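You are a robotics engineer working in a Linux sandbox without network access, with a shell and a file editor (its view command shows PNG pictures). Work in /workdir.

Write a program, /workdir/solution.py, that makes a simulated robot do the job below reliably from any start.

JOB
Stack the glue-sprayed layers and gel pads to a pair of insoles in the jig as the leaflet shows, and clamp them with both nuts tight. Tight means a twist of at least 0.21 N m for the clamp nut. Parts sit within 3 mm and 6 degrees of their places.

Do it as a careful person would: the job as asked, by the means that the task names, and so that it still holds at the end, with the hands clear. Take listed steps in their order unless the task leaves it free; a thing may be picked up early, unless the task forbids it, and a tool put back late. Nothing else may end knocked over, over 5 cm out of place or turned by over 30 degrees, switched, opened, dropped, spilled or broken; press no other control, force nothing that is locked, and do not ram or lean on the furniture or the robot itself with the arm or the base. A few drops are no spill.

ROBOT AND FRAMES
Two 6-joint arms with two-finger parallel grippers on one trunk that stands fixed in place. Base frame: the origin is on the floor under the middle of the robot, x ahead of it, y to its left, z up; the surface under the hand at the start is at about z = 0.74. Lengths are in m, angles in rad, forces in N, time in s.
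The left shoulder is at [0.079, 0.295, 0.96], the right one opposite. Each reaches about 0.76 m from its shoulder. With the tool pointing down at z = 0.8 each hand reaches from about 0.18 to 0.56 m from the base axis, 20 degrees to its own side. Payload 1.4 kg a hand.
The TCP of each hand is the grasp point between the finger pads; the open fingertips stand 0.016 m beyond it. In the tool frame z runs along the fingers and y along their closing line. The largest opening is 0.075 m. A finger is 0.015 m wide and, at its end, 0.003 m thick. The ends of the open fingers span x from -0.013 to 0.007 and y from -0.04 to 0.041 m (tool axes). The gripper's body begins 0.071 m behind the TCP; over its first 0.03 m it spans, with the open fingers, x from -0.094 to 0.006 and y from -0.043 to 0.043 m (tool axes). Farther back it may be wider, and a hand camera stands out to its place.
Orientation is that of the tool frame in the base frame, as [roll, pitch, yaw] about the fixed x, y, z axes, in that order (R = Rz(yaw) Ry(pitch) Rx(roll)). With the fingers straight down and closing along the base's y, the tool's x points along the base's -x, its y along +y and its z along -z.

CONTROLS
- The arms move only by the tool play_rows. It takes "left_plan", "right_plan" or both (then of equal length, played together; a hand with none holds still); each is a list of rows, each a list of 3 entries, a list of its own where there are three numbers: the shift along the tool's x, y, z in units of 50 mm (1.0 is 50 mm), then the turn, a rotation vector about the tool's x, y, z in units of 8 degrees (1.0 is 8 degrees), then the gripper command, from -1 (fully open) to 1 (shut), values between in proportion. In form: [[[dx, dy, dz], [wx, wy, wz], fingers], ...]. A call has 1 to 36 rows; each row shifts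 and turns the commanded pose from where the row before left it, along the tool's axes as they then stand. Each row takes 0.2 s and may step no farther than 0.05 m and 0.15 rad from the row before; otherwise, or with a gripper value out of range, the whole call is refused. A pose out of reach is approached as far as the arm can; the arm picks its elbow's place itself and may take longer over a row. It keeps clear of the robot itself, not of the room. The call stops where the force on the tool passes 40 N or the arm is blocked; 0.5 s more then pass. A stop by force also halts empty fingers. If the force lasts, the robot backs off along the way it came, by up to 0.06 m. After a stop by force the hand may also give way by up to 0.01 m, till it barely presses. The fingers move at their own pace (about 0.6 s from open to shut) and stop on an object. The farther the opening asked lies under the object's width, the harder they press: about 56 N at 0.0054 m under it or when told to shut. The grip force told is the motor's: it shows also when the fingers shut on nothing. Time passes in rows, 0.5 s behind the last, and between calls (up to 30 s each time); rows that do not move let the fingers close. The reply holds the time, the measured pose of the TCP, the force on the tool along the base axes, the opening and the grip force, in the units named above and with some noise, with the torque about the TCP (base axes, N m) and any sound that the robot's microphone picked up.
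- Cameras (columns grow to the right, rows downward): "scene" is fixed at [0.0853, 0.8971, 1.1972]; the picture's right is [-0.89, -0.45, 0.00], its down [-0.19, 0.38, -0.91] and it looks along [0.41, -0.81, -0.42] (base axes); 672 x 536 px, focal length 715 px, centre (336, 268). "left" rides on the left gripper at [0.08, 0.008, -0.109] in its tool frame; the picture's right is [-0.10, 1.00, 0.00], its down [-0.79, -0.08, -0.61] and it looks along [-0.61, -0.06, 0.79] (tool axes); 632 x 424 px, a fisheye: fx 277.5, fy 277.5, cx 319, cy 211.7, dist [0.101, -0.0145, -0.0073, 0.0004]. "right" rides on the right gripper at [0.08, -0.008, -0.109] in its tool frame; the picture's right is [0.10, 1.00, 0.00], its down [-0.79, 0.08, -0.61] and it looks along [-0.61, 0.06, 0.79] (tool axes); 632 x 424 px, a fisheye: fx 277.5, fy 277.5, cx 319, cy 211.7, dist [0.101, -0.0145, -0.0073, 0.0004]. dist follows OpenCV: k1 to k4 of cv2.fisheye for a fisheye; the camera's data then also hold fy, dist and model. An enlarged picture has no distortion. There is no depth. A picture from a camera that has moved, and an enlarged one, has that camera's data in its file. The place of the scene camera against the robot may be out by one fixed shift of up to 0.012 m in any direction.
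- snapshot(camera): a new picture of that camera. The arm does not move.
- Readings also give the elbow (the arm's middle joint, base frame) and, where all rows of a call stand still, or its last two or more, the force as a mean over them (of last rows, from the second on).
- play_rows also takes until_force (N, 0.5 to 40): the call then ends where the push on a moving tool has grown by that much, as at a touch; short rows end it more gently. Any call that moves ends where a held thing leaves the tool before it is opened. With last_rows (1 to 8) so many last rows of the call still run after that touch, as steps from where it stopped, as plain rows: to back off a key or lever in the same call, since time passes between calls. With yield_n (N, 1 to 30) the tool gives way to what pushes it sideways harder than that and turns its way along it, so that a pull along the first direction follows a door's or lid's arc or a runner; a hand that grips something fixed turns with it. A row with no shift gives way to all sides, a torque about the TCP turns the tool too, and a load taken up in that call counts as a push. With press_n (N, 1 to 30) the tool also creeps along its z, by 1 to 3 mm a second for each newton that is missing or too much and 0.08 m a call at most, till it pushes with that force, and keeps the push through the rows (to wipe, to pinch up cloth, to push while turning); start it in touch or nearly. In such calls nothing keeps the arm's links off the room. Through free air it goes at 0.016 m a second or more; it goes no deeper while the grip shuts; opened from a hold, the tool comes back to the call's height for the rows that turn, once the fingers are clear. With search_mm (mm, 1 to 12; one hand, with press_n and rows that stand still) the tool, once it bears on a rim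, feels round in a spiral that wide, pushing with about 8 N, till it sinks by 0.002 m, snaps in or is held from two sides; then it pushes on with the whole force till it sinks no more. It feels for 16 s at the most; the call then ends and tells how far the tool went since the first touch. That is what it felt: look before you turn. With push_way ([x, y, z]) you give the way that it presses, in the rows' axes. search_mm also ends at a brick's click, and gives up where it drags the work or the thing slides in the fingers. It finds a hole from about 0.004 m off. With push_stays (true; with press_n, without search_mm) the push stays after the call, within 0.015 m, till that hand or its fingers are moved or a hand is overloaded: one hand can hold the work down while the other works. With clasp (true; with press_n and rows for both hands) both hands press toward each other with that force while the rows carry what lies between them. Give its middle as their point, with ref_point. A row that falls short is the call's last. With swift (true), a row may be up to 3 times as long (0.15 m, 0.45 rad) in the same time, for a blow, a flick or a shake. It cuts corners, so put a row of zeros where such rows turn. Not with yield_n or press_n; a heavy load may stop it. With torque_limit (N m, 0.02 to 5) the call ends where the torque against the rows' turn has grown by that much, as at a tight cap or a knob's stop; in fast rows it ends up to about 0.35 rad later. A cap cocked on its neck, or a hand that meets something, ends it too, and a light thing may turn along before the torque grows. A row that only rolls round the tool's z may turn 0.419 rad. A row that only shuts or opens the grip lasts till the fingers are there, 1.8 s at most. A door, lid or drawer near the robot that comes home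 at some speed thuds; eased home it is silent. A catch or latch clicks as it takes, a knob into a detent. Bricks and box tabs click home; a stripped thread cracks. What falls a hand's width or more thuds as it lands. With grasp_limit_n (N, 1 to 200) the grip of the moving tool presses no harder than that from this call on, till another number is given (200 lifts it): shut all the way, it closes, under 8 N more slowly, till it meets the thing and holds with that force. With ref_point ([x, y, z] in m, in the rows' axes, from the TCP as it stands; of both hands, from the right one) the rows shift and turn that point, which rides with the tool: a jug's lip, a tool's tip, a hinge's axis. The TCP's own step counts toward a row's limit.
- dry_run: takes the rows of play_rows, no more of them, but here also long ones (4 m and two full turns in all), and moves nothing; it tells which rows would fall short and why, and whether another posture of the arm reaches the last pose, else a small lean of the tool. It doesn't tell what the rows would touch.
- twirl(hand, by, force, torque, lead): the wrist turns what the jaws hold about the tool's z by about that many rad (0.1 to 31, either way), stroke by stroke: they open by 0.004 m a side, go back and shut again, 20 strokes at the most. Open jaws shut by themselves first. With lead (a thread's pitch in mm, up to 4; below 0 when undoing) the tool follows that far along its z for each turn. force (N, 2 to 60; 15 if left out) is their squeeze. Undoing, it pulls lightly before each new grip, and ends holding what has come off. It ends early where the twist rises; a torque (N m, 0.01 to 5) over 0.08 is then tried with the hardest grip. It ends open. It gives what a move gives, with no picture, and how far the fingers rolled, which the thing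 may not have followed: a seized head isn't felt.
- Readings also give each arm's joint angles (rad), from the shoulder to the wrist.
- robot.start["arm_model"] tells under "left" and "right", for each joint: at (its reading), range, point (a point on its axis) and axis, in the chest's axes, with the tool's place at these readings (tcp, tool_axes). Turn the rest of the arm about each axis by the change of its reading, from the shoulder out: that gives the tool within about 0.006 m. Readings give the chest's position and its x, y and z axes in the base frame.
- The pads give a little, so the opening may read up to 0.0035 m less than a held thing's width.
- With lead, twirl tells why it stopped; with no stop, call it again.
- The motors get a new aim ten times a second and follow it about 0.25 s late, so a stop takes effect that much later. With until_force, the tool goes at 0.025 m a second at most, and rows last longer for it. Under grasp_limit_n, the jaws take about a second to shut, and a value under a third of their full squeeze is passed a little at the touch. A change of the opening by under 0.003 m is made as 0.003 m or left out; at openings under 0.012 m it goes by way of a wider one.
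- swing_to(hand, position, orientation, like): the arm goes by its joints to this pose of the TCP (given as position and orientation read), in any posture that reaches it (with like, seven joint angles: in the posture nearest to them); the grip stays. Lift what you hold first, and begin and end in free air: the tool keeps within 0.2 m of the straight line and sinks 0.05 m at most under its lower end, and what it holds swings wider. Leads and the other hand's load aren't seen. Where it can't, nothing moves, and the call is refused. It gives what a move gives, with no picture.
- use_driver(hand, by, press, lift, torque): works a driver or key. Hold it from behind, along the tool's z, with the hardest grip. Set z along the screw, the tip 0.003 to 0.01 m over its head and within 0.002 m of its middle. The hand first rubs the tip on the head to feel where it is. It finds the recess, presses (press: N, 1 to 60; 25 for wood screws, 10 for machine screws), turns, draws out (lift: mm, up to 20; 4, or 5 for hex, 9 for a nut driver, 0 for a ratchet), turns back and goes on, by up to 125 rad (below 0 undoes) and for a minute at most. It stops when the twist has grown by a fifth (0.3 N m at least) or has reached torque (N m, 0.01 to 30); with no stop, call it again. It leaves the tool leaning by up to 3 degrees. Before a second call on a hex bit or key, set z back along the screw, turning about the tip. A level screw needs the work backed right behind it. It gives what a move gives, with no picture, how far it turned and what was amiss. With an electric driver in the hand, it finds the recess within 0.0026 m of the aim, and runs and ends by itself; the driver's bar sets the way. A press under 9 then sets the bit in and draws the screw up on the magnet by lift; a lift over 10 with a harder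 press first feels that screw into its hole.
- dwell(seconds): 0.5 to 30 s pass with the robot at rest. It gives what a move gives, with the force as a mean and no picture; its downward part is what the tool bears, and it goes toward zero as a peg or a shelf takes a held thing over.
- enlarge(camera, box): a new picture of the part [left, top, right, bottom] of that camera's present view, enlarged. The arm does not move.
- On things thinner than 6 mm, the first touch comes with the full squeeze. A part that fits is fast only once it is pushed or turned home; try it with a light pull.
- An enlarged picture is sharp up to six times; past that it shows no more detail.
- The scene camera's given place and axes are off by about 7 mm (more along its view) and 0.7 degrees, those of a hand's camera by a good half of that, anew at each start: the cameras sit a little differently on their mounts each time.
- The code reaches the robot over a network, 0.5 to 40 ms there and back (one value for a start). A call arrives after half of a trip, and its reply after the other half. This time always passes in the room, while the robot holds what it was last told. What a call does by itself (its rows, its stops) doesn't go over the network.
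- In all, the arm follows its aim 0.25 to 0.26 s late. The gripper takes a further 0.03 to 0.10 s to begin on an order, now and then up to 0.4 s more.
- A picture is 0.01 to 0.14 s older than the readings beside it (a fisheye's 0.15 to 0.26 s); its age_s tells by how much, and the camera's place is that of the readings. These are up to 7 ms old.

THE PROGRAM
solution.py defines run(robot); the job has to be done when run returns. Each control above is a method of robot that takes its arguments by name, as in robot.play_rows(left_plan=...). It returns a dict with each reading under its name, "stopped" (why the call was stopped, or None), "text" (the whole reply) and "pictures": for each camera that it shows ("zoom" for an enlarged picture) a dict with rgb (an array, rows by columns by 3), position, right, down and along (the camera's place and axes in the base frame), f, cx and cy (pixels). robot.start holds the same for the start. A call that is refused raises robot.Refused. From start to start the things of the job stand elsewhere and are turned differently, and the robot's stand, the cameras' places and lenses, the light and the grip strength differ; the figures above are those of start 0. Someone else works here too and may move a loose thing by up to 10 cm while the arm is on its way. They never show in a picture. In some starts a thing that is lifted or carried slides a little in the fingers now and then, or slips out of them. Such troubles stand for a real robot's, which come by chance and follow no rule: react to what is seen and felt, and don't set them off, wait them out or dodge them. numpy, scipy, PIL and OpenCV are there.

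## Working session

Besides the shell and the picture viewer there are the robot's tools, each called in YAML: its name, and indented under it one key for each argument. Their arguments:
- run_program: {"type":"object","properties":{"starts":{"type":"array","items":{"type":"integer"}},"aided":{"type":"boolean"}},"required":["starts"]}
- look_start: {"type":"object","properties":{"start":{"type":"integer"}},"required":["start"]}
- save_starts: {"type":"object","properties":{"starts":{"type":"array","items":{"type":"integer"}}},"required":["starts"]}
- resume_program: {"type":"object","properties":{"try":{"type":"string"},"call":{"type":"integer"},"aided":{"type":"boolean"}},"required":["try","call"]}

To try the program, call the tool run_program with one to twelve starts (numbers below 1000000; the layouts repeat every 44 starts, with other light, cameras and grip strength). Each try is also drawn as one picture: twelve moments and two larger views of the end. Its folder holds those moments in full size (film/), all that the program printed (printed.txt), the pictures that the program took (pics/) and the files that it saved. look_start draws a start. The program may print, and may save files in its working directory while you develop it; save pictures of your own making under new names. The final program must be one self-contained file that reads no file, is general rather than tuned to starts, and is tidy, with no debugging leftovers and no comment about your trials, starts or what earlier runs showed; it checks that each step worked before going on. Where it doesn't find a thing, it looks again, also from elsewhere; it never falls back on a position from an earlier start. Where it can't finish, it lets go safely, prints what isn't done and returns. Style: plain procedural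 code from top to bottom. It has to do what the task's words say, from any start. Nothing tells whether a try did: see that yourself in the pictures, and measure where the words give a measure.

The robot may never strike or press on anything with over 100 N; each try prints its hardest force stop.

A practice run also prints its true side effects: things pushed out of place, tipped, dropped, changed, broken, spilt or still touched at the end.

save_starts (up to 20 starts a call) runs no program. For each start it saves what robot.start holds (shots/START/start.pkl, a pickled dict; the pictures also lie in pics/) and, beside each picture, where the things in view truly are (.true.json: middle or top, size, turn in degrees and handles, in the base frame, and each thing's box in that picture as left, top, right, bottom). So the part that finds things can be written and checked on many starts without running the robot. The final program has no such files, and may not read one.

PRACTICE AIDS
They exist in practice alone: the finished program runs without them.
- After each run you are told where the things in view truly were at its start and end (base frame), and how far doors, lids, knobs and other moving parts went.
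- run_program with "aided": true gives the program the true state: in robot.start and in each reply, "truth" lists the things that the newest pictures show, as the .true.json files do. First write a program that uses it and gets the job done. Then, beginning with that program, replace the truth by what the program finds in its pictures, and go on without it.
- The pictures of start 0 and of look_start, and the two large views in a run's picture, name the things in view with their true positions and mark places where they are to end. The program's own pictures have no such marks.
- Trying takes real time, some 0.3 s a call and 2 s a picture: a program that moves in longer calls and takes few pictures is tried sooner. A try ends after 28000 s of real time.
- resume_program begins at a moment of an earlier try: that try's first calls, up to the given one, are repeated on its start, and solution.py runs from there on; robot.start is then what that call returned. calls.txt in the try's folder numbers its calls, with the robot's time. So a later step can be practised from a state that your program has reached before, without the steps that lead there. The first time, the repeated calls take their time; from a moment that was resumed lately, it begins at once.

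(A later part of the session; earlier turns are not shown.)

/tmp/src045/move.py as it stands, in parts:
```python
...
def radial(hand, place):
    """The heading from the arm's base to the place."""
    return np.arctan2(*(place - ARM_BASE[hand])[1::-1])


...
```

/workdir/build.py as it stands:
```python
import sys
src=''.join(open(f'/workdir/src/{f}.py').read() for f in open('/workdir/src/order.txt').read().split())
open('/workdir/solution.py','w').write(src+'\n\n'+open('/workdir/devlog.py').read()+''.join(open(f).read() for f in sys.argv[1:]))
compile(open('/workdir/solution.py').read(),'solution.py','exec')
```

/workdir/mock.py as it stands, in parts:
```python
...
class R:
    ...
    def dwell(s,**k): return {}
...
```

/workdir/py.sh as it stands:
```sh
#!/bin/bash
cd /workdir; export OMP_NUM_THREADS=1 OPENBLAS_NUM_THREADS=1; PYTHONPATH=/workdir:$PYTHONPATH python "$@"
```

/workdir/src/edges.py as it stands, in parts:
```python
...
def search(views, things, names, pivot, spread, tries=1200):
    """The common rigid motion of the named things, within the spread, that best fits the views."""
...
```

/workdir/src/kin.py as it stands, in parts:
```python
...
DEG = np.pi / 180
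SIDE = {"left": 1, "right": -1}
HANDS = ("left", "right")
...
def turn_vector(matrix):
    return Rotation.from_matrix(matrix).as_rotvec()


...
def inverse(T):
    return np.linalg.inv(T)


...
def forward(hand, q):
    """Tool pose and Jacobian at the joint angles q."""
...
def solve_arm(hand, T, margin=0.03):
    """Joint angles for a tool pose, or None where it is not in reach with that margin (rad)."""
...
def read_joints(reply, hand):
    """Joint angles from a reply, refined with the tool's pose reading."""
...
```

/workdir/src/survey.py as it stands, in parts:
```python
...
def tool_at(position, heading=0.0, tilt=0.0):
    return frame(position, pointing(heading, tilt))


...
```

```bash
cd /workdir; for s in 7 6; do echo == $s; n=$(grep -n "checkpoint right nut" runs/046_start$s/log.txt | tail -1 | cut -d: -f1); tail -n +$n runs/046_start$s/log.txt | cut -c1-170 | head -48; done
```

```text
== 7
[687] === checkpoint right nut clock 1352.60 real 2454 cpu 89
[687] TRUE right nut [0.498, 0.011, 0.772] -91.00 left board+1 0.1,52.0,15,0,0 | left foam+1 -0.9,53.0,19,1,0 | left cover+1 1.1,52.0,23,0,0 | left block+1 0.1,51.0,32,1,
[691] look left [0.7 -1.1 1.5 3.7 -3.3 7.0] Ltray:157/0.91 Lboard:89/0.79 Lfoam:87/0.63 Lcover:93/0.84 Lblock:101/0.48 Rboard:134/0.96 Rcover:132/0.85 Rblock:171/0.74 jig
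[692] settled 0 [0.7 -1.3 1.0]
[694] look right [0.2 -0.5 1.0 1.8 -5.3 -2.1] Lboard:133/0.95 Lcover:135/0.89 Lblock:174/0.94 Rtray:164/0.95 Rboard:84/0.90 Rfoam:78/0.69 Rcover:85/0.86 Rblock:106/0.69 j
[695] settled 0 [-0.6 1.3 0.7]
[696] haul left [-25.1 8.5 -15.2] [4.0 -0.0 0.0] [-2.4 1.3 1.3]
[696] haul right [-23.6 -6.0 -14.4] [4.0 -0.0 0.0] [-3.1 -2.3 1.1]
[697] haul left [-3.0 1.4 -6.7] [1.5 0.8 -1.5] [-4.7 2.2 6.7]
[697] haul right [-2.6 -1.0 -7.2] [1.6 -0.6 -1.4] [-5.6 -1.3 6.2]
[698] haul left [2.4 1.0 -6.6] [1.2 0.9 -2.0] [-5.6 1.3 7.6]
[698] haul right [2.2 -1.8 -7.0] [1.4 -0.7 -2.0] [-7.1 -0.8 9.3]
[699] haul left [4.5 1.0 -6.6] [1.4 1.0 -2.0] [-7.0 1.6 7.3]
[699] haul right [3.7 -1.5 -7.1] [1.6 -0.9 -2.0] [-7.7 -1.2 8.8]
[700] haul left [0.1 -0.2 -6.8] [1.9 1.1 -2.0] [-4.8 0.4 4.5]
[700] haul right [2.0 -0.9 -7.4] [2.0 -1.1 -2.0] [-5.1 -0.1 5.8]
[701] haul left [0.5 -0.0 -6.9] [1.9 1.1 -2.0] [-7.7 1.6 7.0]
[701] haul right [-0.8 0.4 -7.6] [2.2 -1.2 -2.0] [-7.4 -1.4 7.5]
[702] haul left [-0.4 -0.6 -7.1] [1.9 1.1 -2.0] [-6.7 1.6 6.0]
[702] haul right [-0.1 -0.0 -7.6] [2.1 -1.1 -2.0] [-8.4 -1.5 9.9]
[703] haul left [-5.1 -2.1 -7.0] [1.9 1.1 -2.0] [-1.7 0.2 8.5]
[703] haul right [-4.4 0.9 -7.6] [2.1 -1.1 -2.0] [-1.6 -0.9 5.2]
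[710] JIG AT [604 15.4] -0.27 431/0.39
[710] UNFINISHED the jig isn't found
[713] === checkpoint end clock 1412.00 real 2511 cpu 91
== 6
[730] === checkpoint right nut clock 1489.70 real 2587 cpu 96
[730] TRUE right nut [0.468, -0.086, 0.772] -91.00 left board+1 -0.9,52.0,15,0,0 | left foam+1 -0.9,52.0,19,0,0 | left cover+1 0.1,52.0,23,0,0 | left block+1 -0.9,52.0,32
[734] camera left 0.63 [2.4 1.0 1.4 0.3 -5.0 6.3]
[734] look left [1.9 1.8 2.3 1.0 -4.5 5.8] Ltray:143/0.90 Lboard:80/0.81 Lfoam:74/0.58 Lcover:73/0.71 Lblock:89/0.88 Rboard:138/0.88 Rcover:136/0.81 Rblock:180/0.74 jig:3
[735] settled 0 [-0.0 -1.1 0.4]
[737] look right [1.5 -1.2 0.7 2.0 -3.9 -0.6] Lboard:136/0.97 Lfoam:133/0.61 Lcover:133/0.98 Lblock:196/0.80 Rtray:154/0.94 Rboard:89/0.73 Rfoam:83/0.61 Rcover:85/0.78 Rb
[739] settled 1 [0.8 0.2 -1.5]
[740] haul left [13.8 -3.6 4.4] [4.0 -0.1 0.0] [-10.0 3.9 2.5]
[740] haul right [13.2 3.6 3.8] [4.0 -0.1 0.0] [-9.9 -1.2 1.9]
[741] haul left [29.6 -5.6 4.3] [5.4 -0.4 0.4] [-15.9 4.9 4.4]
[741] haul right [28.9 4.1 4.0] [5.3 0.3 0.4] [-17.2 -1.0 11.4]
[742] haul left [13.3 1.0 0.4] [8.3 -1.0 0.9] [-11.0 5.4 1.2]
[742] haul right [11.5 0.1 3.2] [8.2 0.7 0.8] [-12.5 -2.0 1.5]
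[743] haul left [-59.1 13.6 -40.6] [9.7 -0.9 0.9] [-3.6 4.2 2.6]
[743] haul right [16.7 -3.5 3.3] [9.4 0.7 1.1] [-17.2 -1.4 3.1]
[744] haul left [-43.0 10.2 -32.8] [3.8 0.5 -2.0] [-4.2 4.2 6.7]
[744] haul right [29.4 -3.3 3.3] [11.0 0.3 1.4] [-23.3 -0.8 8.3]
[745] SAID (stopped in row 6 (right hand): the force on the tool passed its limit at 40 N (the readings are from after the stop); the commanded pose is now the measured o
[745] MISHAP stopped in row 6 (right hand): the force on the tool passed its limit at 40 N (the readings are from after the stop); the commanded pose is now the measured 
[753] camera left 0.41 [16.4 -2.3 3.6 10.0 -18.7 19.5]
[753] FOLLOW jig 1497 0.42 [-25.5 6.8 -0.0 0.0 -0.0 2.6]
[753] FOLLOW jig 1506 0.60 [-39.3 5.4 -0.0 -0.0 0.0 1.9]
[753] look left [-0.3 1.4 3.1 2.0 -4.9 -1.8] Ltray:141/0.92 Lcover:85/0.40 Rboard:139/0.55 Rcover:136/0.40 Lnut:22/0.55 ODD Lboard:96/0.07 Lfoam:90/0.11 Lblock:98/0.33 Rf
[761] settled 6 [-0.9 -3.3 4.6]
[763] camera right 0.42 [9.8 0.5 -2.4 -12.1 -27.5 -30.2]
[763] FOLLOW jig 1659 0.46 [-30.2 5.6 0.0 -0.0 0.0 3.0]
[763] FOLLOW jig 1687 0.59 [-37.7 6.3 -0.0 -0.0 -0.0 1.3]
[763] look right [0.6 -1.0 0.6 3.6 -10.4 2.9] Lboard:136/0.54 Lcover:132/0.52 Rtray:134/0.93 Rboard:85/0.47 Rcover:81/0.46 ODD Lfoam:133/0.20 Lblock:194/0.20 Rfoam:78/0.2
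[767] SAID (stopped in row 3 (right hand): the force on the tool passed its limit at 40 N (the readings are from after the stop); the commanded pose is now the measured o
[767] MISHAP stopped in row 3 (right hand): the force on the tool passed its limit at 40 N (the readings are from after the stop); the commanded pose is now the measured 
[775] camera left 0.35 [7.4 -6.5 1.5 -11.8 -13.5 38.9]
[775] FOLLOW jig 1636 0.39 [-26.8 4.1 0.0 -0.0 0.0 -2.2]
[775] FOLLOW jig 1505 0.60 [-39.5 5.8 -0.0 -0.0 -0.0 1.9]
[775] look left [-0.2 1.4 2.9 -0.8 -6.8 -5.7] Ltray:137/0.94 Rboard:140/0.66 Rcover:136/0.43 Lnut:30/0.43 ODD Lboard:90/0.10 Lfoam:83/0.20 Lcover:82/0.33 Lblock:94/0.24 R
[783] settled 6 [0.2 -3.9 5.1]
[785] camera right 0.39 [7.1 1.8 6.0 -1.5 5.9 -37.3]
[785] FOLLOW jig 1665 0.44 [-31.3 4.5 0.0 -0.0 0.0 -0.9]
[785] FOLLOW jig 1680 0.60 [-38.1 6.7 -0.0 0.0 -0.0 1.3]
[785] look right [1.4 -1.1 0.8 4.5 -10.1 0.7] Lboard:135/0.55 Lcover:132/0.52 Rtray:136/0.92 Rboard:83/0.48 Rcover:79/0.58 ODD Lfoam:133/0.17 Lblock:192/0.21 Rfoam:81/0.2
[789] SAID (stopped in row 3 (right hand): the force on the tool passed its limit at 40 N (the readings are from after the stop); the commanded pose is now the measured o
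[789] MISHAP stopped in row 3 (right hand): the force on the tool passed its limit at 40 N (the readings are from after the stop); the commanded pose is now the measured 
[797] camera left 0.38 [7.6 -1.6 -3.2 -16.4 -34.9 4.0]
[797] FOLLOW jig 1527 0.37 [-27.4 10.8 -0.0 -0.0 0.0 0.1]
[797] FOLLOW jig 1539 0.45 [-43.1 8.8 -0.0 -0.0 -0.0 1.9]
[797] look left [-0.6 -0.5 1.9 -11.8 1.6 6.9] Ltray:133/0.61 Lcover:80/0.36 Rboard:139/0.57 ODD Lboard:89/0.13 Lfoam:81/0.32 Lblock:90/0.18 Rfoam:136/0.23 Rcover:133/0.39
[805] settled 6 [4.8 -5.7 5.4]
[807] camera right 0.44 [13.4 -2.8 -4.0 2.8 -26.9 -23.4]
[807] FOLLOW jig 1697 0.42 [-27.1 4.6 -0.0 -0.0 -0.0 -3.7]
```

View /workdir/runs/046_start7/film.png

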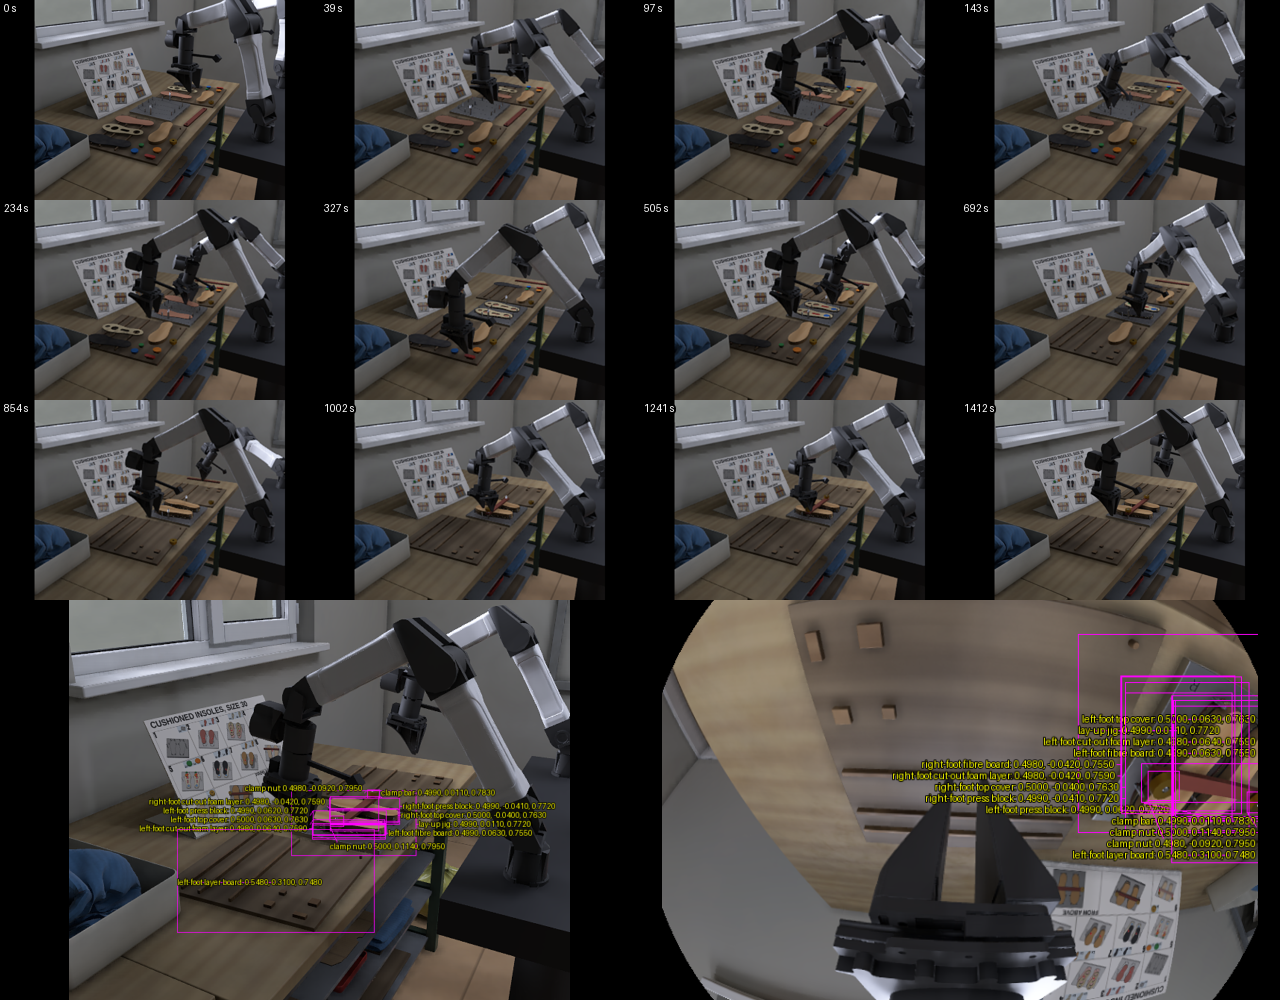

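```bash
cd /workdir && cat lg.sh rng.sh; grep -n "MISHAP\|EXAMINE\|seed\|level\|GRIP\|checkpoint\|BEFORE" runs/046_start1/log.txt | cut -d: -f2- | cut -c1-170 | sed -n '20,90p'
```

```text
#!/bin/bash
cut -c1-${W:-190} runs/$1/log.txt | grep -v '] look\|checkpoint\|] camera\|] fingers\|] errors\|] tray\|] jig' | sed 's/  */ /g; s/\[ /[/g'
#!/bin/bash
W=${W:-170} ./lg.sh $1 | awk -F'[][]' -v a=$2 -v b=$3 '$2>=a && $2<=b' | grep -v "${4:-SAID}"
[75] GRIP rod 7.30
[91] === checkpoint jig clock 188.50 real 291 cpu 40
[91] === checkpoint pulled clock 188.50 real 291 cpu 40
[93] BEFORE left board 221/1.00
[95] GRIP left board 47.50
[106] === checkpoint left board clock 218.40 real 319 cpu 41
[109] BEFORE right board 204/1.00
[111] GRIP right board 46.90
[113] MISHAP stopped in row 8 (right hand): the held thing left the tool; the commanded pose is now the measured one
[118] seed right board 0.18 0.45 [562 -89.8] -0.60
[118] seed right board 0.10 0.42 [598 -142] -1.50
[118] seed right board 0.10 0.96 [468 -214] -0.14
[118] seed right board 0.09 0.36 [576 -53.8] -1.55
[118] seed right board 0.09 0.33 [638 -136] -2.03
[122] EXAMINE right board (0.15 0.14) [1.3 -1.6 -1.1] 0.97 488 1.00 [463 -237 20.3] lean 0.70 -89.48
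[122] level 0.96 [21.3 12.3 4.3 -1.7]
[125] BEFORE right board 217/0.52
[125] MISHAP the right board isn't where it was
[129] seed right board 0.23 0.71 [574 -80.5] -0.11
[129] seed right board 0.14 0.26 [452 -348] -1.61
[129] seed right board 0.14 0.96 [466 -236] 0.91
[129] seed right board 0.13 0.39 [410 -350] -1.36
[129] seed right board 0.13 0.27 [474 -394] -1.89
[133] EXAMINE right board (0.14 0.14) [0.4 -0.6 0.3] 0.97 485 1.00 [463 -237 20.3] lean 0.53 -89.38
[133] level 0.96 [21.2 12.2 4.2 -1.8]
[136] BEFORE right board 217/0.57
[139] GRIP right board 47.90
[153] MISHAP the right board has caught on a pin
[160] seed right board 0.21 0.75 [574 -75.1] -0.09
[160] seed right board 0.14 0.27 [452 -349] -1.60
[160] seed right board 0.14 0.97 [466 -235] 0.92
[160] seed right board 0.13 0.25 [412 -355] -1.78
[160] seed right board 0.13 0.28 [476 -395] -1.88
[164] EXAMINE right board (0.14 0.13) [1.1 -0.5 0.2] 0.96 485 1.00 [462 -236 20.5] lean 0.94 -90.95
[164] level 0.96 [21.5 12.5 4.5 -1.5]
[167] BEFORE right board 216/0.54
[167] MISHAP the right board isn't where it was
[171] seed right board 0.21 0.78 [571 -73.0] 0.01
[171] seed right board 0.15 0.26 [451 -349] -1.62
[171] seed right board 0.14 0.96 [465 -235] 0.91
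[171] seed right board 0.14 0.27 [411 -355] -1.71
[171] seed right board 0.13 0.26 [477 -393] -1.91
[175] EXAMINE right board (0.14 0.14) [0.4 -0.4 0.2] 0.96 484 1.00 [462 -236 20.4] lean 0.99 -90.96
[175] level 0.95 [21.2 12.2 4.2 -1.8]
[178] BEFORE right board 207/0.53
[178] MISHAP the right board isn't where it was
[182] seed right board 0.21 0.76 [571 -73.1] -0.05
[182] seed right board 0.15 0.26 [451 -349] -1.61
[182] seed right board 0.14 0.96 [465 -235] 0.91
[182] seed right board 0.14 0.26 [411 -355] -1.74
[182] seed right board 0.13 0.27 [477 -393] -1.86
[186] EXAMINE right board (0.14 0.14) [1.8 -0.4 -1.3] 0.97 485 1.00 [462 -236 20.5] lean 0.96 -90.96
[186] level 0.96 [21.5 12.5 4.5 -1.5]
[189] BEFORE right board 217/0.57
[193] GRIP right board 43.90
[194] MISHAP stopped in row 1 (right hand): the held thing left the tool; the commanded pose is now the measured one
[200] seed right board 0.21 0.74 [569 -71.9] -0.10
[200] seed right board 0.15 0.26 [451 -348] -1.60
[200] seed right board 0.14 0.97 [465 -236] 0.93
[200] seed right board 0.14 0.27 [411 -354] -1.71
[200] seed right board 0.13 0.26 [477 -392] -1.93
[204] EXAMINE right board (0.14 0.13) [0.5 -1.4 -0.8] 0.96 449 1.00 [463 -236 20.0] lean 0.25 -91.58
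[204] level 0.95 [21.2 12.2 4.2 -1.8]
[207] BEFORE right board 217/0.55
[207] MISHAP the right board isn't where it was
[211] seed right board 0.22 0.75 [570 -73.1] -0.04
[211] seed right board 0.14 0.27 [452 -349] -1.60
[211] seed right board 0.14 0.96 [466 -235] 0.92
[211] seed right board 0.14 0.28 [412 -355] -1.69
[211] seed right board 0.13 0.26 [478 -393] -1.90
[215] EXAMINE right board (0.14 0.14) [1.7 -0.6 -0.9] 0.97 449 1.00 [463 -236 20.1] lean 0.48 -91.60
```

```bash
cd /workdir && grep "MISHAP\|EXAMINE\|GRIP\|checkpoint\|PLACED" runs/046_start12/log.txt | cut -c1-150 | sed -n '12,62p'; echo; grep -B6 -m2 "MISHAP row" runs/046_start13/log.txt | cut -c1-170
```

```text
[102] === checkpoint jig clock 216.90 real 298 cpu 39
[102] === checkpoint pulled clock 216.90 real 298 cpu 39
[106] GRIP left board 47.90
[107] MISHAP stopped in row 9 (left hand): the held thing left the tool; the commanded pose is now the measured one
[116] EXAMINE left board (0.16 0.16) [0.5 0.0 -4.0] 0.98 475 1.00 [456 206 20.5] lean 1.15 91.43
[120] GRIP left board 47.90
[122] MISHAP stopped in row 18 (left hand): the held thing left the tool; the commanded pose is now the measured one
[131] EXAMINE left board (0.17 0.17) [1.3 -2.7 -12.2] 0.93 434 0.96 [465 87.4 23.6] lean 3.75 30.58
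[136] GRIP left board 48.30
[138] MISHAP stopped in row 11 (left hand): the held thing left the tool; the commanded pose is now the measured one
[147] EXAMINE left board (0.15 0.10) [4.6 -3.1 -5.8] 0.88 387 0.99 [630 149 17.1] lean 1.00 41.90
[151] GRIP left board 47.60
[164] MISHAP the left board has caught on a pin
[177] PLACED left board [-0.7 -0.1 0.0 0.0 -0.0 -0.1] 183/0.92
[177] === checkpoint left board clock 394.80 real 502 cpu 70
[185] GRIP right board 47.60
[186] MISHAP stopped in row 10 (right hand): the held thing left the tool; the commanded pose is now the measured one
[195] EXAMINE right board (0.17 0.17) [-0.4 -0.8 -0.5] 0.98 489 1.00 [419 -308 20.5] lean 0.78 -89.10
[199] GRIP right board 47.90
[210] PLACED right board [0.2 0.5 0.0 0.0 0.0 -0.0] 207/0.35
[210] MISHAP the right board doesn't lie flat in its nest
[217] EXAMINE right board (0.13 0.22) [-3.3 0.9 -2.2] 0.89 422 0.90 [474 -95.8 26.0] lean 1.31 -3.05
[221] GRIP right board 48.30
[225] MISHAP stopped in row 4 (right hand): the held thing left the tool; the commanded pose is now the measured one
[235] EXAMINE right board (0.14 0.22) [-0.3 2.0 -9.0] 0.90 425 0.87 [474 -95.4 25.8] lean 1.31 -2.88
[240] GRIP right board 48.30
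[252] PLACED right board [-1.5 0.4 0.0 0.0 -0.0 0.3] 205/0.39
[252] MISHAP the right board doesn't lie flat in its nest
[259] EXAMINE right board (0.13 0.22) [-3.2 0.1 -1.4] 0.90 421 0.88 [474 -95.1 25.3] lean 1.15 -2.20
[263] GRIP right board 47.90
[275] PLACED right board [-0.5 0.3 0.0 0.0 -0.0 0.6] 208/0.32
[275] MISHAP the right board doesn't lie flat in its nest
[282] EXAMINE right board (0.14 0.23) [-3.1 -0.0 0.2] 0.89 436 0.86 [473 -95.3 25.8] lean 1.31 -2.15
[286] GRIP right board 47.90
[299] PLACED right board [0.2 0.6 0.0 0.0 -0.0 0.2] 211/0.34
[299] MISHAP the right board doesn't lie flat in its nest
[306] EXAMINE right board (0.13 0.22) [-3.1 0.2 -0.2] 0.89 428 0.84 [474 -95.3 26.1] lean 1.46 -2.62
[312] GRIP right board 48.30
[324] PLACED right board [-1.6 0.6 0.0 0.0 0.0 0.1] 206/0.43
[324] MISHAP the right board doesn't lie flat in its nest
[331] EXAMINE right board (0.14 0.22) [-2.7 0.0 -0.0] 0.88 426 0.90 [474 -95.3 26.3] lean 1.62 -2.32
[336] GRIP right board 47.90
[348] PLACED right board [-0.5 0.4 0.0 0.0 -0.0 0.3] 208/0.32
[348] MISHAP the right board doesn't lie flat in its nest
[355] EXAMINE right board (0.13 0.23) [-3.1 0.1 -0.2] 0.89 428 0.86 [473 -95.4 26.1] lean 1.52 -2.37
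[359] GRIP right board 47.90
[372] PLACED right board [-1.1 0.2 0.0 0.0 -0.0 0.5] 213/0.38
[372] MISHAP the right board doesn't lie flat in its nest
[379] EXAMINE right board (0.14 0.22) [-2.8 -0.3 0.5] 0.89 431 0.92 [474 -95.4 25.7] lean 1.35 -2.62
[383] GRIP right board 47.90
[394] PLACED right board [0.0 0.3 0.0 0.0 -0.0 0.2] 213/0.38

[427] SAID (left hand out of reach, approached as far as the arm can: row 1 (row 1: the arm would meet the robot's body; short by 0.03 m and 0.052 rad))
[428] SAID (left hand out of reach, approached as far as the arm can: row 1 (row 1: the arm would meet the robot's body; short by 0.029 m and 0.052 rad))
[429] SAID (left hand out of reach, approached as far as the arm can: row 1 (row 1: the arm would meet the robot's body; short by 0.027 m and 0.07 rad))
[430] SAID (left hand out of reach, approached as far as the arm can: row 1 (row 1: the arm would meet the robot's body; short by 0.024 m and 0.07 rad))
[431] SAID (left hand out of reach, approached as far as the arm can: row 1 (row 1: the arm would meet the robot's body; short by 0.021 m and 0.087 rad))
[431] settled 6 [-19.7 23.8 39.2]
[431] MISHAP row 4 steps farther than a row can; nothing moved
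--
[441] SAID (left hand out of reach, approached as far as the arm can: row 1 (row 1: the arm would meet the robot's body; short by 0.022 m and 0.035 rad))
[442] SAID (left hand out of reach, approached as far as the arm can: row 1 (row 1: the arm would meet the robot's body; short by 0.018 m and 0.052 rad))
[443] SAID (left hand out of reach, approached as far as the arm can: row 1 (row 1: the arm would meet the robot's body; short by 0.013 m and 0.052 rad))
[444] SAID (left hand out of reach, approached as far as the arm can: row 1 (row 1: the arm would meet the robot's body; short by 0.007 m and 0.07 rad))
[445] SAID (left hand out of reach, approached as far as the arm can: row 1 (row 1: the arm would meet the robot's body; short by 0.008 m and 0.087 rad))
[445] settled 6 [-25.7 9.8 36.8]
[445] MISHAP row 2 steps farther than a row can; nothing moved
```

```bash
cd /workdir && cat src/kin.py | sed -n 60,131p; grep -B3 "MISHAP" runs/046_start20/log.txt | cut -c1-170
```

```text
def pointing(heading, tilt):
    """Tool axes with a level closing line and the fingers tilted from straight down toward the heading."""
    return turn((0, 0, heading)) @ turn((0, -tilt, 0)) @ np.diag([-1.0, 1.0, -1.0])


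def difference(A, B):
    """Shift and turn (base axes) that lead from pose B to pose A."""
    return np.r_[A[:3, 3] - B[:3, 3], turn_vector(A[:3, :3] @ B[:3, :3].T)]


def displaced(T, step):
    return frame(T[:3, 3] + step[:3], turn(step[3:]) @ T[:3, :3])


def lever(offset):
    """Carries a small shift and turn over to a point at that offset."""
    return np.block([[np.eye(3), np.cross(offset, np.eye(3))], [np.zeros((3, 3)), np.eye(3)]])


# ---------------------------------------------------------------- kinematics

ARM_BASE = {hand: np.array([0.06, 0.3 * SIDE[hand], 0.96]) for hand in HANDS}
LINKS = np.array([[0.02, 0, 0], [0, 0, 0.264], [0.245, 0, 0.06], [0, 0, -0.074], [0, 0, 0], [-0.044, 0, -0.1663]])
AXES = np.eye(3)[[2, 1, 1, 1, 0, 2]]
JOINT_LOW = np.array([-2.5, -1.535, -1.535, -3.106, -1.535, -2.059])
JOINT_HIGH = np.array([2.5, 2.059, 1.22, -0.035, 1.535, 2.059])


def forward(hand, q):
    """Tool pose and Jacobian at the joint angles q."""
    R, p = np.eye(3), ARM_BASE[hand]
    points, axes = [], []
    for axis, angle, link in zip(AXES, q, LINKS):
        points.append(p)
        axes.append(R @ axis)
        R = R @ turn(axis * angle)
        p = p + R @ link
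    axes = np.array(axes)
    return frame(p, R * [-1, 1, -1]), np.vstack([np.cross(axes, p - np.array(points)).T, axes.T])


def solve_arm(hand, T, margin=0.03):
    """Joint angles for a tool pose, or None where it is not in reach with that margin (rad)."""
    R = T[:3, :3] * [-1, 1, -1]
    wrist = T[:3, 3] - R @ LINKS[5] - ARM_BASE[hand]
    azimuth = np.arctan2(wrist[1], wrist[0])
    R = turn((0, 0, -azimuth)) @ R
    pitch, roll, spin = np.arctan2(R[0, 2], R[2, 2]), -np.arcsin(R[1, 2]), np.arctan2(R[1, 0], R[1, 1])
    out = np.hypot(wrist[0], wrist[1]) - LINKS[0, 0] - LINKS[3, 2] * np.sin(pitch)
    up = wrist[2] - LINKS[3, 2] * np.cos(pitch)
    upper, fore = LINKS[1, 2], np.linalg.norm(LINKS[2])
    cosine = (out ** 2 + up ** 2 - upper ** 2 - fore ** 2) / (2 * upper * fore)
    if abs(cosine) > np.cos(0.1 + 5 * margin):
        return None
    bend = np.arccos(cosine)
    shoulder = np.arctan2(out, up) - np.arctan2(fore * np.sin(bend), upper + fore * cosine)
    elbow = bend - np.arctan2(LINKS[2, 0], LINKS[2, 2])
    q = np.array([azimuth, shoulder, elbow, pitch - shoulder - elbow, roll, spin])
    return q if np.all(q > JOINT_LOW + margin) and np.all(q < JOINT_HIGH - margin) else None


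def read_joints(reply, hand):
    """Joint angles from a reply, refined with the tool's pose reading."""
    a, s = reply[hand + "_joint angles"], SIDE[hand]
    q = np.array([-s * a[0], a[1], a[3] - np.pi / 2, a[4] - np.pi / 2, s * (a[5] - np.pi / 2), s * a[6]])
    T, J = forward(hand, q)
    read = frame(reply[hand + "_position"], Rotation.from_euler("xyz", reply[hand + "_orientation"]).as_matrix())
    weight = np.array([5, 5, 5, 1, 1, 1.0])
    A = J * weight[:, None]
    return q + np.linalg.solve(A.T @ A + np.eye(6), A.T @ (difference(read, T) * weight))
[422] SAID (left hand out of reach, approached as far as the arm can: row 1 (row 1: the arm would meet the robot's body; short by 0.017 m and 0.105 rad))
[422] settled 6 [4.3 -34.9 39.7]
[423] pad [50.6 -41.3 215]
[423] MISHAP row 15 steps farther than a row can; nothing moved
--
[428] look left [-0.7 1.1 -2.0 -0.7 4.4 -4.5] Lblock:223/0.99 Lheel:50/0.98 Larch:49/0.96 Rfoam:357/0.44 Rblock:258/0.91 Rheel:37/0.84 Rarch:68/0.74 Rtoe:61/0.74 Lnut:162
[429] look zoom left [-0.7 1.0 -2.0 -1.0 6.1 -4.7] Lblock:223/0.99 Lheel:108/0.81 Larch:117/0.64 Rfoam:368/0.46 Rblock:258/0.91 Rheel:37/0.84 Rarch:68/0.75 Rtoe:61/0.74 L
[429] LOAD left toe 78/0.37 [-5.4 -1.2 3.8 1.8 18.4 0.0] 19.20
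[429] MISHAP the left toe doesn't sit right in the fingers
--
[435] look left [-1.2 0.3 -3.3 -5.0 -5.0 3.5] Ltoe:35/0.51 Lfoam:365/0.02 ODD Lboard:89/0.00 Lblock:239/0.00 Lheel:58/0.00 Larch:68/0.00 Rtray:176/0.39 Rboard:98/0.00 Rfo
[436] look zoom left [-1.7 1.2 -5.3 -2.3 -2.1 3.4] Ltoe:76/0.21 Lfoam:615/0.01
[436] LOAD left toe 76/0.36 [-5.4 -2.0 2.6 -0.6 27.4 0.0] 19.20
[436] MISHAP the left toe doesn't sit right in the fingers
--
[457] look left [-1.4 3.3 -1.0 -0.6 8.4 -8.9] Lblock:165/0.89 Lheel:34/1.00 Larch:82/0.72 Rfoam:386/0.47 Rblock:257/0.70 Rheel:58/0.98 Rarch:68/0.94 Rtoe:61/0.75 Ltoe:37/
[458] look zoom left [-1.1 4.0 -1.5 -0.9 8.4 -11.3] Lblock:163/0.90 Lheel:72/0.75 Larch:164/0.66 Rfoam:386/0.47 Rblock:257/0.69 Rheel:58/1.00 Rarch:68/0.97 Rtoe:61/0.77 L
[458] LOAD left toe 77/0.22 [2.5 0.7 -5.9 -8.5 22.6 0.0] 18.90
[458] MISHAP the left toe doesn't sit right in the fingers
--
[472] SAID (left hand out of reach, approached as far as the arm can: row 1 (row 1: the arm would meet the robot's body; short by 0.008 m and 0.087 rad))
[472] settled 6 [10.3 4.6 12.6]
[473] pad [58.2 80.1 192]
[473] MISHAP row 1 steps farther than a row can; nothing moved
--
[478] look left [0.9 4.1 -0.5 -1.3 9.8 -7.4] Lblock:172/0.95 Lheel:35/1.00 Larch:68/0.49 Rfoam:369/0.50 Rblock:258/0.77 Rheel:44/1.00 Rarch:68/1.00 Rball:50/0.74 Ltoe:33/
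[479] look zoom left [1.0 4.5 -1.1 -1.3 7.9 -8.6] Lblock:171/0.96 Lheel:65/0.88 Larch:136/0.39 Rfoam:368/0.50 Rblock:258/0.76 Rheel:44/1.00 Rarch:68/1.00 Rball:50/0.74 Lt
[479] LOAD left toe 76/0.34 [-3.6 -0.4 -0.2 -0.6 21.9 0.0] 18.90
[479] MISHAP the left toe doesn't sit right in the fingers
--
[504] look left [-0.1 4.0 -2.2 -4.2 2.3 -11.1] Lblock:166/0.96 Lheel:38/1.00 Larch:82/0.71 Rfoam:373/0.49 Rblock:257/0.67 Rheel:47/0.98 Rarch:68/0.94 Rball:45/0.64 Rtoe:6
[505] look zoom left [-0.1 4.0 -2.3 -3.8 3.8 -11.7] Lblock:166/0.97 Lheel:79/0.70 Larch:164/0.67 Rfoam:373/0.49 Rblock:257/0.67 Rheel:47/0.96 Rarch:68/0.97 Rball:45/0.64 
[505] LOAD left toe 79/0.34 [-16.0 -1.3 -11.0 -0.1 9.4 0.0] 18.90
[505] MISHAP the left toe doesn't sit right in the fingers
--
[519] SAID (left hand out of reach, approached as far as the arm can: row 1 (row 1: the arm would meet the robot's body; short by 0.03 m and 0.105 rad))
[519] settled 6 [44.1 -11.0 47.1]
[520] pad [-68.4 61.5 400]
[520] MISHAP row 1 steps farther than a row can; nothing moved
[521] MISHAP it found no way there; nothing moved
[523] SAID (heard: thud stopped in row 22 (left hand): the held thing left the tool; the commanded pose is now the measured one)
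[523] MISHAP stopped in row 22 (left hand): the held thing left the tool; the commanded pose is now the measured one
```

```bash
cd /workdir && cat > exp/b.py <<'EOF'
def run(robot):
    out=[]
    for hand in HANDS:
        reply=robot.dwell(seconds=.5)
        for y in ((0.45,0.3,0.2,0.1,0.0,-0.1,-0.18) if hand=='left' else (0.2,0,-0.15)):
          for z in (0.76,0.85,0.93):
            for heading,tilt in ((0,0),(0,20),(0,40),(0,-15),(50,0),(-50,0),(90,0),(-90,0),(50,20),(-50,20)):
                Y=y*SIDE[hand]
                h=radial(hand,np.array([.26,Y,0]))+heading*DEG
                poses=[tool_at((x,Y,z),h,tilt*DEG) for x in np.arange(0.42,0.12,-0.01)]
                poses=[p for p in poses if solve_arm(hand,p) is not None]
                if len(poses)<2: continue
                T0=forward(hand,read_joints(reply,hand))[0]
                ps=[T0]+poses
                steps=[inverse(A)@B for A,B in zip(ps,ps[1:])]
                rows=[[(T[:3,3]/.05).tolist(),(turn_vector(T[:3,:3])/(8*DEG)).tolist(),-1] for T in steps]
                try: t=robot.dry_run(**{hand+'_plan':rows})['text']
                except robot.Refused as e: t='REF '+str(e)
                out.append((hand,y,z,heading,tilt,poses,t))
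    pickle.dump(out,open('body.pkl','wb'))
    for o in out[30:34]: print(o[:5],o[6][:600])
EOF
python build.py exp/b.py
```

```text
(no output)
```

run_program:
  starts: [13]
  aided: true

```text
start 13: the program ran to its end; ended at 14 s after 284 calls; force stops 0; side effects: none; picture: runs/047_start13/film.png
truly, at the start (base frame, m): lay-up jig middle [0.495, 0.01, 0.772], turned -90.0 degrees; left-foot fibre board middle [0.517, 0.208, 0.758], turned -89.0 degrees; left-foot cut-out foam layer middle [0.516, 0.308, 0.759], turned -89.0 degrees; left-foot top cover middle [0.514, 0.408, 0.758], turned -89.0 degrees; left-foot press block middle [0.354, 0.251, 0.756], turned 1.0 degrees; heel gel pad middle [0.386, 0.426, 0.758], turned -89.0 degrees; arch gel pad middle [0.318, 0.435, 0.758], turned -89.0 degrees; ball gel pad middle [0.313, 0.385, 0.758], turned -89.0 degrees; toe gel pad middle [0.383, 0.379, 0.758], turned -89.0 degrees; right-foot fibre board middle [0.511, -0.189, 0.758], turned -90.0 degrees; right-foot cut-out foam layer middle [0.511, -0.289, 0.759], turned -90.0 degrees; right-foot top cover middle [0.51, -0.389, 0.758], turned -90.0 degrees; right-foot press block middle [0.348, -0.232, 0.756], turned 180.0 degrees; heel gel pad middle [0.382, -0.407, 0.758], turned -90.0 degrees; arch gel pad middle [0.313, -0.417, 0.758], turned -90.0 degrees; ball gel pad middle [0.309, -0.367, 0.758], turned -90.0 degrees
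truly, at the end (base frame, m): lay-up jig middle [0.495, 0.01, 0.772], turned -90.0 degrees; left-foot fibre board middle [0.517, 0.208, 0.758], turned -89.0 degrees; left-foot cut-out foam layer middle [0.516, 0.308, 0.759], turned -89.0 degrees; left-foot top cover middle [0.514, 0.408, 0.758], turned -89.0 degrees; left-foot press block middle [0.354, 0.251, 0.756], turned 1.0 degrees; heel gel pad middle [0.386, 0.426, 0.758], turned -89.0 degrees; arch gel pad middle [0.318, 0.435, 0.758], turned -89.0 degrees; ball gel pad middle [0.313, 0.385, 0.758], turned -89.0 degrees; toe gel pad middle [0.383, 0.379, 0.758], turned -89.0 degrees; right-foot fibre board middle [0.511, -0.189, 0.758], turned -90.0 degrees; right-foot cut-out foam layer middle [0.511, -0.289, 0.759], turned -90.0 degrees; right-foot top cover middle [0.51, -0.389, 0.758], turned -90.0 degrees; right-foot press block middle [0.348, -0.232, 0.756], turned 180.0 degrees; heel gel pad middle [0.382, -0.407, 0.758], turned -90.0 degrees; arch gel pad middle [0.313, -0.417, 0.758], turned -90.0 degrees; ball gel pad middle [0.309, -0.367, 0.758], turned -90.0 degrees
('left', 0.3, 0.76, 0, 0) left hand would fall short: row 23, 24 (row 23: the arm would meet the robot's body; short by 0.006 m and 0.0 rad; no clear posture reaches the last pose from here; it does with the tool turned by [-0.192, 0.192, 0.0] rad about the base axes)
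('left', 0.3, 0.76, 0, 20) left hand would fall short: row 14, 15 (row 14: the arm would meet the robot's body; short by 0.013 m and 0.0 rad; no clear posture reaches the last pose from here; it does with the tool turned by [-0.175, 0.192, -0.07] rad about the base axes)
('left', 0.3, 0.76, 0, 40) every row is in reach
('left', 0.3, 0.76, 0, -15) left hand would fall short: row 27, 28, 29 (row 27: the arm would meet the robot's body; short by 0.008 m and 0.0 rad; no clear posture reaches the last pose from here)
```

```bash
cd /workdir && cat > /tmp/b.py <<'EOF'
from dev import *
import re
out=pickle.load(open('runs/047_start13/body.pkl','rb'))
from collections import defaultdict
tab=defaultdict(dict)
for hand,y,z,h,t,poses,txt in out:
    m=re.search(r"\(row (\d+): ([^;]*);",txt)
    if m:
        k=int(m.group(1))-1;p=poses[k]
        s='%3.0f%s'%(p[0,3]*1000,'B' if 'body' in m.group(2) else '?')
        if 'body' not in m.group(2): print(hand,y,z,h,t,m.group(2))
    else: s='(%3.0f)'%(poses[-1][0,3]*1000)
    tab[hand,z,y][h,t]=s
keys=((0,0),(0,20),(0,40),(0,-15),(50,0),(-50,0),(90,0),(-90,0),(50,20),(-50,20))
print(keys)
for k in sorted(tab): print(k,*['%6s'%tab[k].get(x,'-') for x in keys])
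EOF
./py.sh /tmp/b.py | cut -c1-150 | tail -50; grep -B22 -m1 "MISHAP row" runs/046_start13/log.txt | cut -c1-190 | head -18
```

```text
right -0.15 0.76 90 0 the arm would meet the other arm
right -0.15 0.76 -90 0 the arm would meet the other arm
right -0.15 0.76 50 20 the arm would meet the other arm
right -0.15 0.76 -50 20 the arm would meet the other arm
right -0.15 0.85 0 0 the arm would meet the other arm
right -0.15 0.85 0 20 the arm would meet the other arm
right -0.15 0.85 0 40 the arm would meet the other arm
right -0.15 0.85 50 0 the arm would meet the other arm
right -0.15 0.85 -50 0 the arm would meet the other arm
right -0.15 0.85 90 0 the arm would meet the other arm
right -0.15 0.85 -90 0 the arm would meet the other arm
right -0.15 0.85 50 20 the arm would meet the other arm
right -0.15 0.85 -50 20 the arm would meet the other arm
right -0.15 0.93 0 20 the arm would meet the other arm
right -0.15 0.93 0 40 the arm would meet the other arm
right -0.15 0.93 90 0 the arm would meet the other arm
right -0.15 0.93 -90 0 the arm would meet the other arm
right -0.15 0.93 50 20 the arm would meet the other arm
right -0.15 0.93 -50 20 the arm would meet the other arm
((0, 0), (0, 20), (0, 40), (0, -15), (50, 0), (-50, 0), (90, 0), (-90, 0), (50, 20), (-50, 20))
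('left', 0.76, -0.18)   140?   360?   420?      -   210?   190?   270?   280?   350?   330?
('left', 0.76, -0.1)   330?   380?   270?   210?   350?   370?   330?   420?   420?   370?
('left', 0.76, 0.0)   270?   230B   240B   280?   170B   320?   190B   300?   290B   240B
('left', 0.76, 0.1)   210B   250B  (290)   190B   170B   230B   200B   270B   300B   230B
('left', 0.76, 0.2)   190B   280B  (340)   180B   190B   220B   210B   250B   290B  (240)
('left', 0.76, 0.3)   200B   290B  (360)   160B   210B   210B  (230)  (230)   260B  (260)
('left', 0.76, 0.45)   160B   280B  (320)   130B  (130)   180B   220B   210B   220B   200B
('left', 0.85, -0.18)      -   330?   420?      -   160?      -   240?   230?   310?   300?
('left', 0.85, -0.1)   300?   420?   380?      -   320?   340?   360?   390?   420?   400?
('left', 0.85, 0.0)   360?   320?   200B   310?   310?   400?   220?   420?   340?   300?
('left', 0.85, 0.1)   190B   190B  (230)   190B   170B   200B   190B   210B   170B   200B
('left', 0.85, 0.2)   180B   230B  (310)   180B   180B   200B   200B   210B   180B   200B
('left', 0.85, 0.3)   220B   250B  (330)   190B   190B   190B   200B   200B   200B   200B
('left', 0.85, 0.45)   140B   140B  (280)   140B  (130)   170B   200B   190B   140B   180B
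('left', 0.93, -0.18)      -   270?   420?      -      -      -      -      -   230?   240?
('left', 0.93, -0.1)   210?   400?   420?      -   250?   250?   300?   310?   390?   360?
('left', 0.93, 0.0)   360?   340?  (130)   180?   340?   390?   270?   420?   350?   300?
('left', 0.93, 0.1)  (130)  (130)  (130)   220?  (130)  (130)  (130)  (130)  (130)  (130)
('left', 0.93, 0.2)  (130)   200B   260B  (130)  (130)  (130)   140B  (130)   130B  (130)
('left', 0.93, 0.3)   170B   240B   280B   150B   160B   160B   170B   170B   170B   170B
('left', 0.93, 0.45)  (130)  (130)   220B  (130)  (130)  (130)  (130)  (130)  (130)  (130)
('right', 0.76, -0.15)   240?   410?   420?      -   280?   270?   350?   320?   370?   390?
('right', 0.76, 0)   420?   230B   240B   360?   420?   240?   420?   190B   240B   310?
('right', 0.76, 0.2)   190B   280B  (340)   180B   220B   190B   250B   210B  (240)   290B
('right', 0.85, -0.15)   200?   380?   420?      -   240?   240?   310?   300?   340?   360?
('right', 0.85, 0)   420?   380?   200B   310?   420?   340?   420?   320?   360?   400?
('right', 0.85, 0.2)   180B   230B  (310)   180B   200B   180B   210B   200B   200B   180B
('right', 0.93, -0.15)      -   330?   420?      -      -      -   170?   210?   290?   300?
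('right', 0.93, 0)   360?   400?  (130)   180?   390?   370?   420?   330?   380?   420?
('right', 0.93, 0.2)  (130)   200B   260B  (130)  (130)   130B  (130)   140B  (130)   140B
[406] look left [-0.7 0.9 2.0 -2.1 -0.4 1.2] Ltray:132/0.95 Lboard:122/0.93 Lcover:113/0.92 Lblock:196/0.87 Rboard:133/0.59 Rcover:133/0.72 Rblock:212/0.85 jig:487/0.69 ODD Lfoam:118/0.37 Rf
[407] EXAMINE left nut (0.51 0.55) [-0.2 -0.9 -1.3] 0.59 283 0.57 [287 236 5.5] lean 52.65 176.60
[409] look left [-6.1 -1.3 -1.4 12.0 -20.7 7.9] Lboard:33/0.64 Lfoam:30/0.80 Lcover:31/0.87 Lblock:45/0.71 Rboard:104/0.88 Rfoam:106/0.52 Rcover:99/0.68 Rblock:130/0.88 jig:283/0.59 bar:103/
[412] look left [-2.0 -0.4 -0.2 0.6 -5.3 -0.3] Lboard:123/0.75 Lfoam:129/0.74 Lblock:199/0.62 jig:230/0.61 bar:168/0.61 ODD Lcover:123/0.30 Rblock:5/0.00
[413] EXAMINE left nut (0.02 0.06) [6.6 -9.1 -0.5] 0.38 223 0.34 [182 64.5 67.6] lean 74.88 177.32
[415] look left [1.0 -1.5 3.2 -6.9 14.1 -3.9] Ltray:166/0.92 Lboard:104/0.89 Lblock:212/0.67 Rboard:127/0.88 Rfoam:116/0.63 Rblock:218/0.57 jig:435/0.67 bar:289/0.83 ODD Lfoam:114/0.35 Lcove
[415] seed left nut 0.46 0.59 [278 235] 0.74
[417] look left [-0.5 0.5 -0.0 -7.1 -1.3 -1.4] Ltray:104/0.94 Lboard:28/0.82 Lcover:28/0.86 Lblock:29/0.69 jig:120/0.80 ODD Lfoam:26/0.38
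[420] look left [-1.4 -0.5 2.0 -3.3 2.2 -6.4] Ltray:132/0.96 Lboard:122/0.95 Lfoam:118/0.39 Lcover:113/0.91 Lblock:196/0.87 Rboard:132/0.83 Rcover:133/0.69 Rblock:213/0.89 jig:513/0.71 ODD R
[421] EXAMINE left nut (0.51 0.54) [-0.6 0.7 1.7] 0.77 284 0.76 [286 236 6.3] lean 52.89 177.05
[421] nut grasp 8.22 20.00 52.89
[423] look left [-0.3 -0.2 1.9 -2.8 -4.8 -4.0] Ltray:135/0.60 Lboard:105/0.92 Lcover:100/0.99 Lblock:139/0.78 Rboard:98/0.92 Rfoam:123/0.62 Rcover:134/0.65 Rblock:195/0.79 jig:337/0.45 Lnut:
[423] BEFORE left nut 120/0.94
[424] SAID (left hand out of reach, approached as far as the arm can: row 3 (row 3: the arm would meet the robot's body; short by 0.007 m and 0.0 rad))
[425] SAID (left hand out of reach, approached as far as the arm can: row 1 (row 1: the arm would meet the robot's body; short by 0.032 m and 0.035 rad))
[426] SAID (left hand out of reach, approached as far as the arm can: row 1 (row 1: the arm would meet the robot's body; short by 0.031 m and 0.035 rad))
[427] SAID (left hand out of reach, approached as far as the arm can: row 1 (row 1: the arm would meet the robot's body; short by 0.03 m and 0.052 rad))
[428] SAID (left hand out of reach, approached as far as the arm can: row 1 (row 1: the arm would meet the robot's body; short by 0.029 m and 0.052 rad))
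```

```bash
cd /workdir && for s in runs/046_*; do echo $s $(grep -c "out of reach" $s/log.txt) $(grep -c "would meet" $s/log.txt); done; grep -h "out of reach" runs/046_*/log.txt | grep -v "robot's body" | cut -c1-220 | head -12; cat > /tmp/b.py <<'EOF'
from dev import *
import re
from scipy.optimize import least_squares
out=pickle.load(open('runs/047_start13/body.pkl','rb'))
hit=[];free=[]
for hand,y,z,h,t,poses,txt in out:
    m=re.search(r"\(row (\d+): ([^;]*);",txt)
    if m:
        k=int(m.group(1))-1
        if 'body' in m.group(2): hit.append(poses[k])
        free+=poses[:k]
    else: free+=poses
hit,free=np.array(hit),np.array(free)
def clear(T,p):
    pts=np.array([[0,.04,0,1],[0,-.04,0,1],[p[0],0,p[1],1]])
    P=np.einsum('nij,kj->nki',T,pts)[...,:3]
    box=np.maximum(P[...,0]-np.array([p[2],p[2],p[3]]),P[...,2]-p[4])
    cyl=np.hypot(P[...,0]-.06,np.abs(P[...,1])-.3)-p[5]
    return np.minimum(box,cyl).min(1)
for p in ([.08,-.109,.18,.18,.865,.08],[.09,-.1,.18,.18,.86,.075]):
    r=least_squares(lambda p:np.r_[3*np.maximum(clear(hit,p),0),np.minimum(clear(free,p),0)*.5],p)
    for q in (p,r.x): print(np.array(q).round(3)*1000,np.percentile(clear(hit,q),[0,10,50,90,100])*1000,np.percentile(clear(free,q),[0,1,3])*1000)
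EOF
./py.sh /tmp/b.py
```

```text
runs/046_start0 0 0
runs/046_start1 0 0
runs/046_start12 0 0
runs/046_start13 90 90
runs/046_start15 0 0
runs/046_start16 3 3
runs/046_start17 0 0
runs/046_start20 30 30
runs/046_start27 0 0
runs/046_start33 0 0
runs/046_start6 0 0
runs/046_start7 0 0
[552] SAID (right hand out of reach, approached as far as the arm can: row 7 (row 7: the arm would meet the other arm; short by 0.003 m and 0.035 rad))
[555] SAID (right hand out of reach, approached as far as the arm can: row 8 (row 8: the arm would meet the other arm; short by 0.016 m and 0.035 rad))
[558] SAID (left hand out of reach, approached as far as the arm can: row 1 (row 1: the arm would meet the other arm; short by 0.004 m and 0.017 rad))
[  80. -109.  180.  180.  865.   80.] [-74.    -15.936 -10.642  10.063  61.716] [-89.94  -15.112  -5.377]
[  70. -122.  205.  193.  850.   89.] [-89.933 -34.432   0.067   0.894  37.069] [-89.933 -23.769  -5.667]
[  90. -100.  180.  180.  860.   75.] [-74.    -16.688 -10.     11.127  61.716] [-89.94  -15.     -5.884]
[  70. -122.  205.  193.  850.   89.] [-89.933 -34.432   0.067   0.894  37.069] [-89.933 -23.769  -5.667]
```

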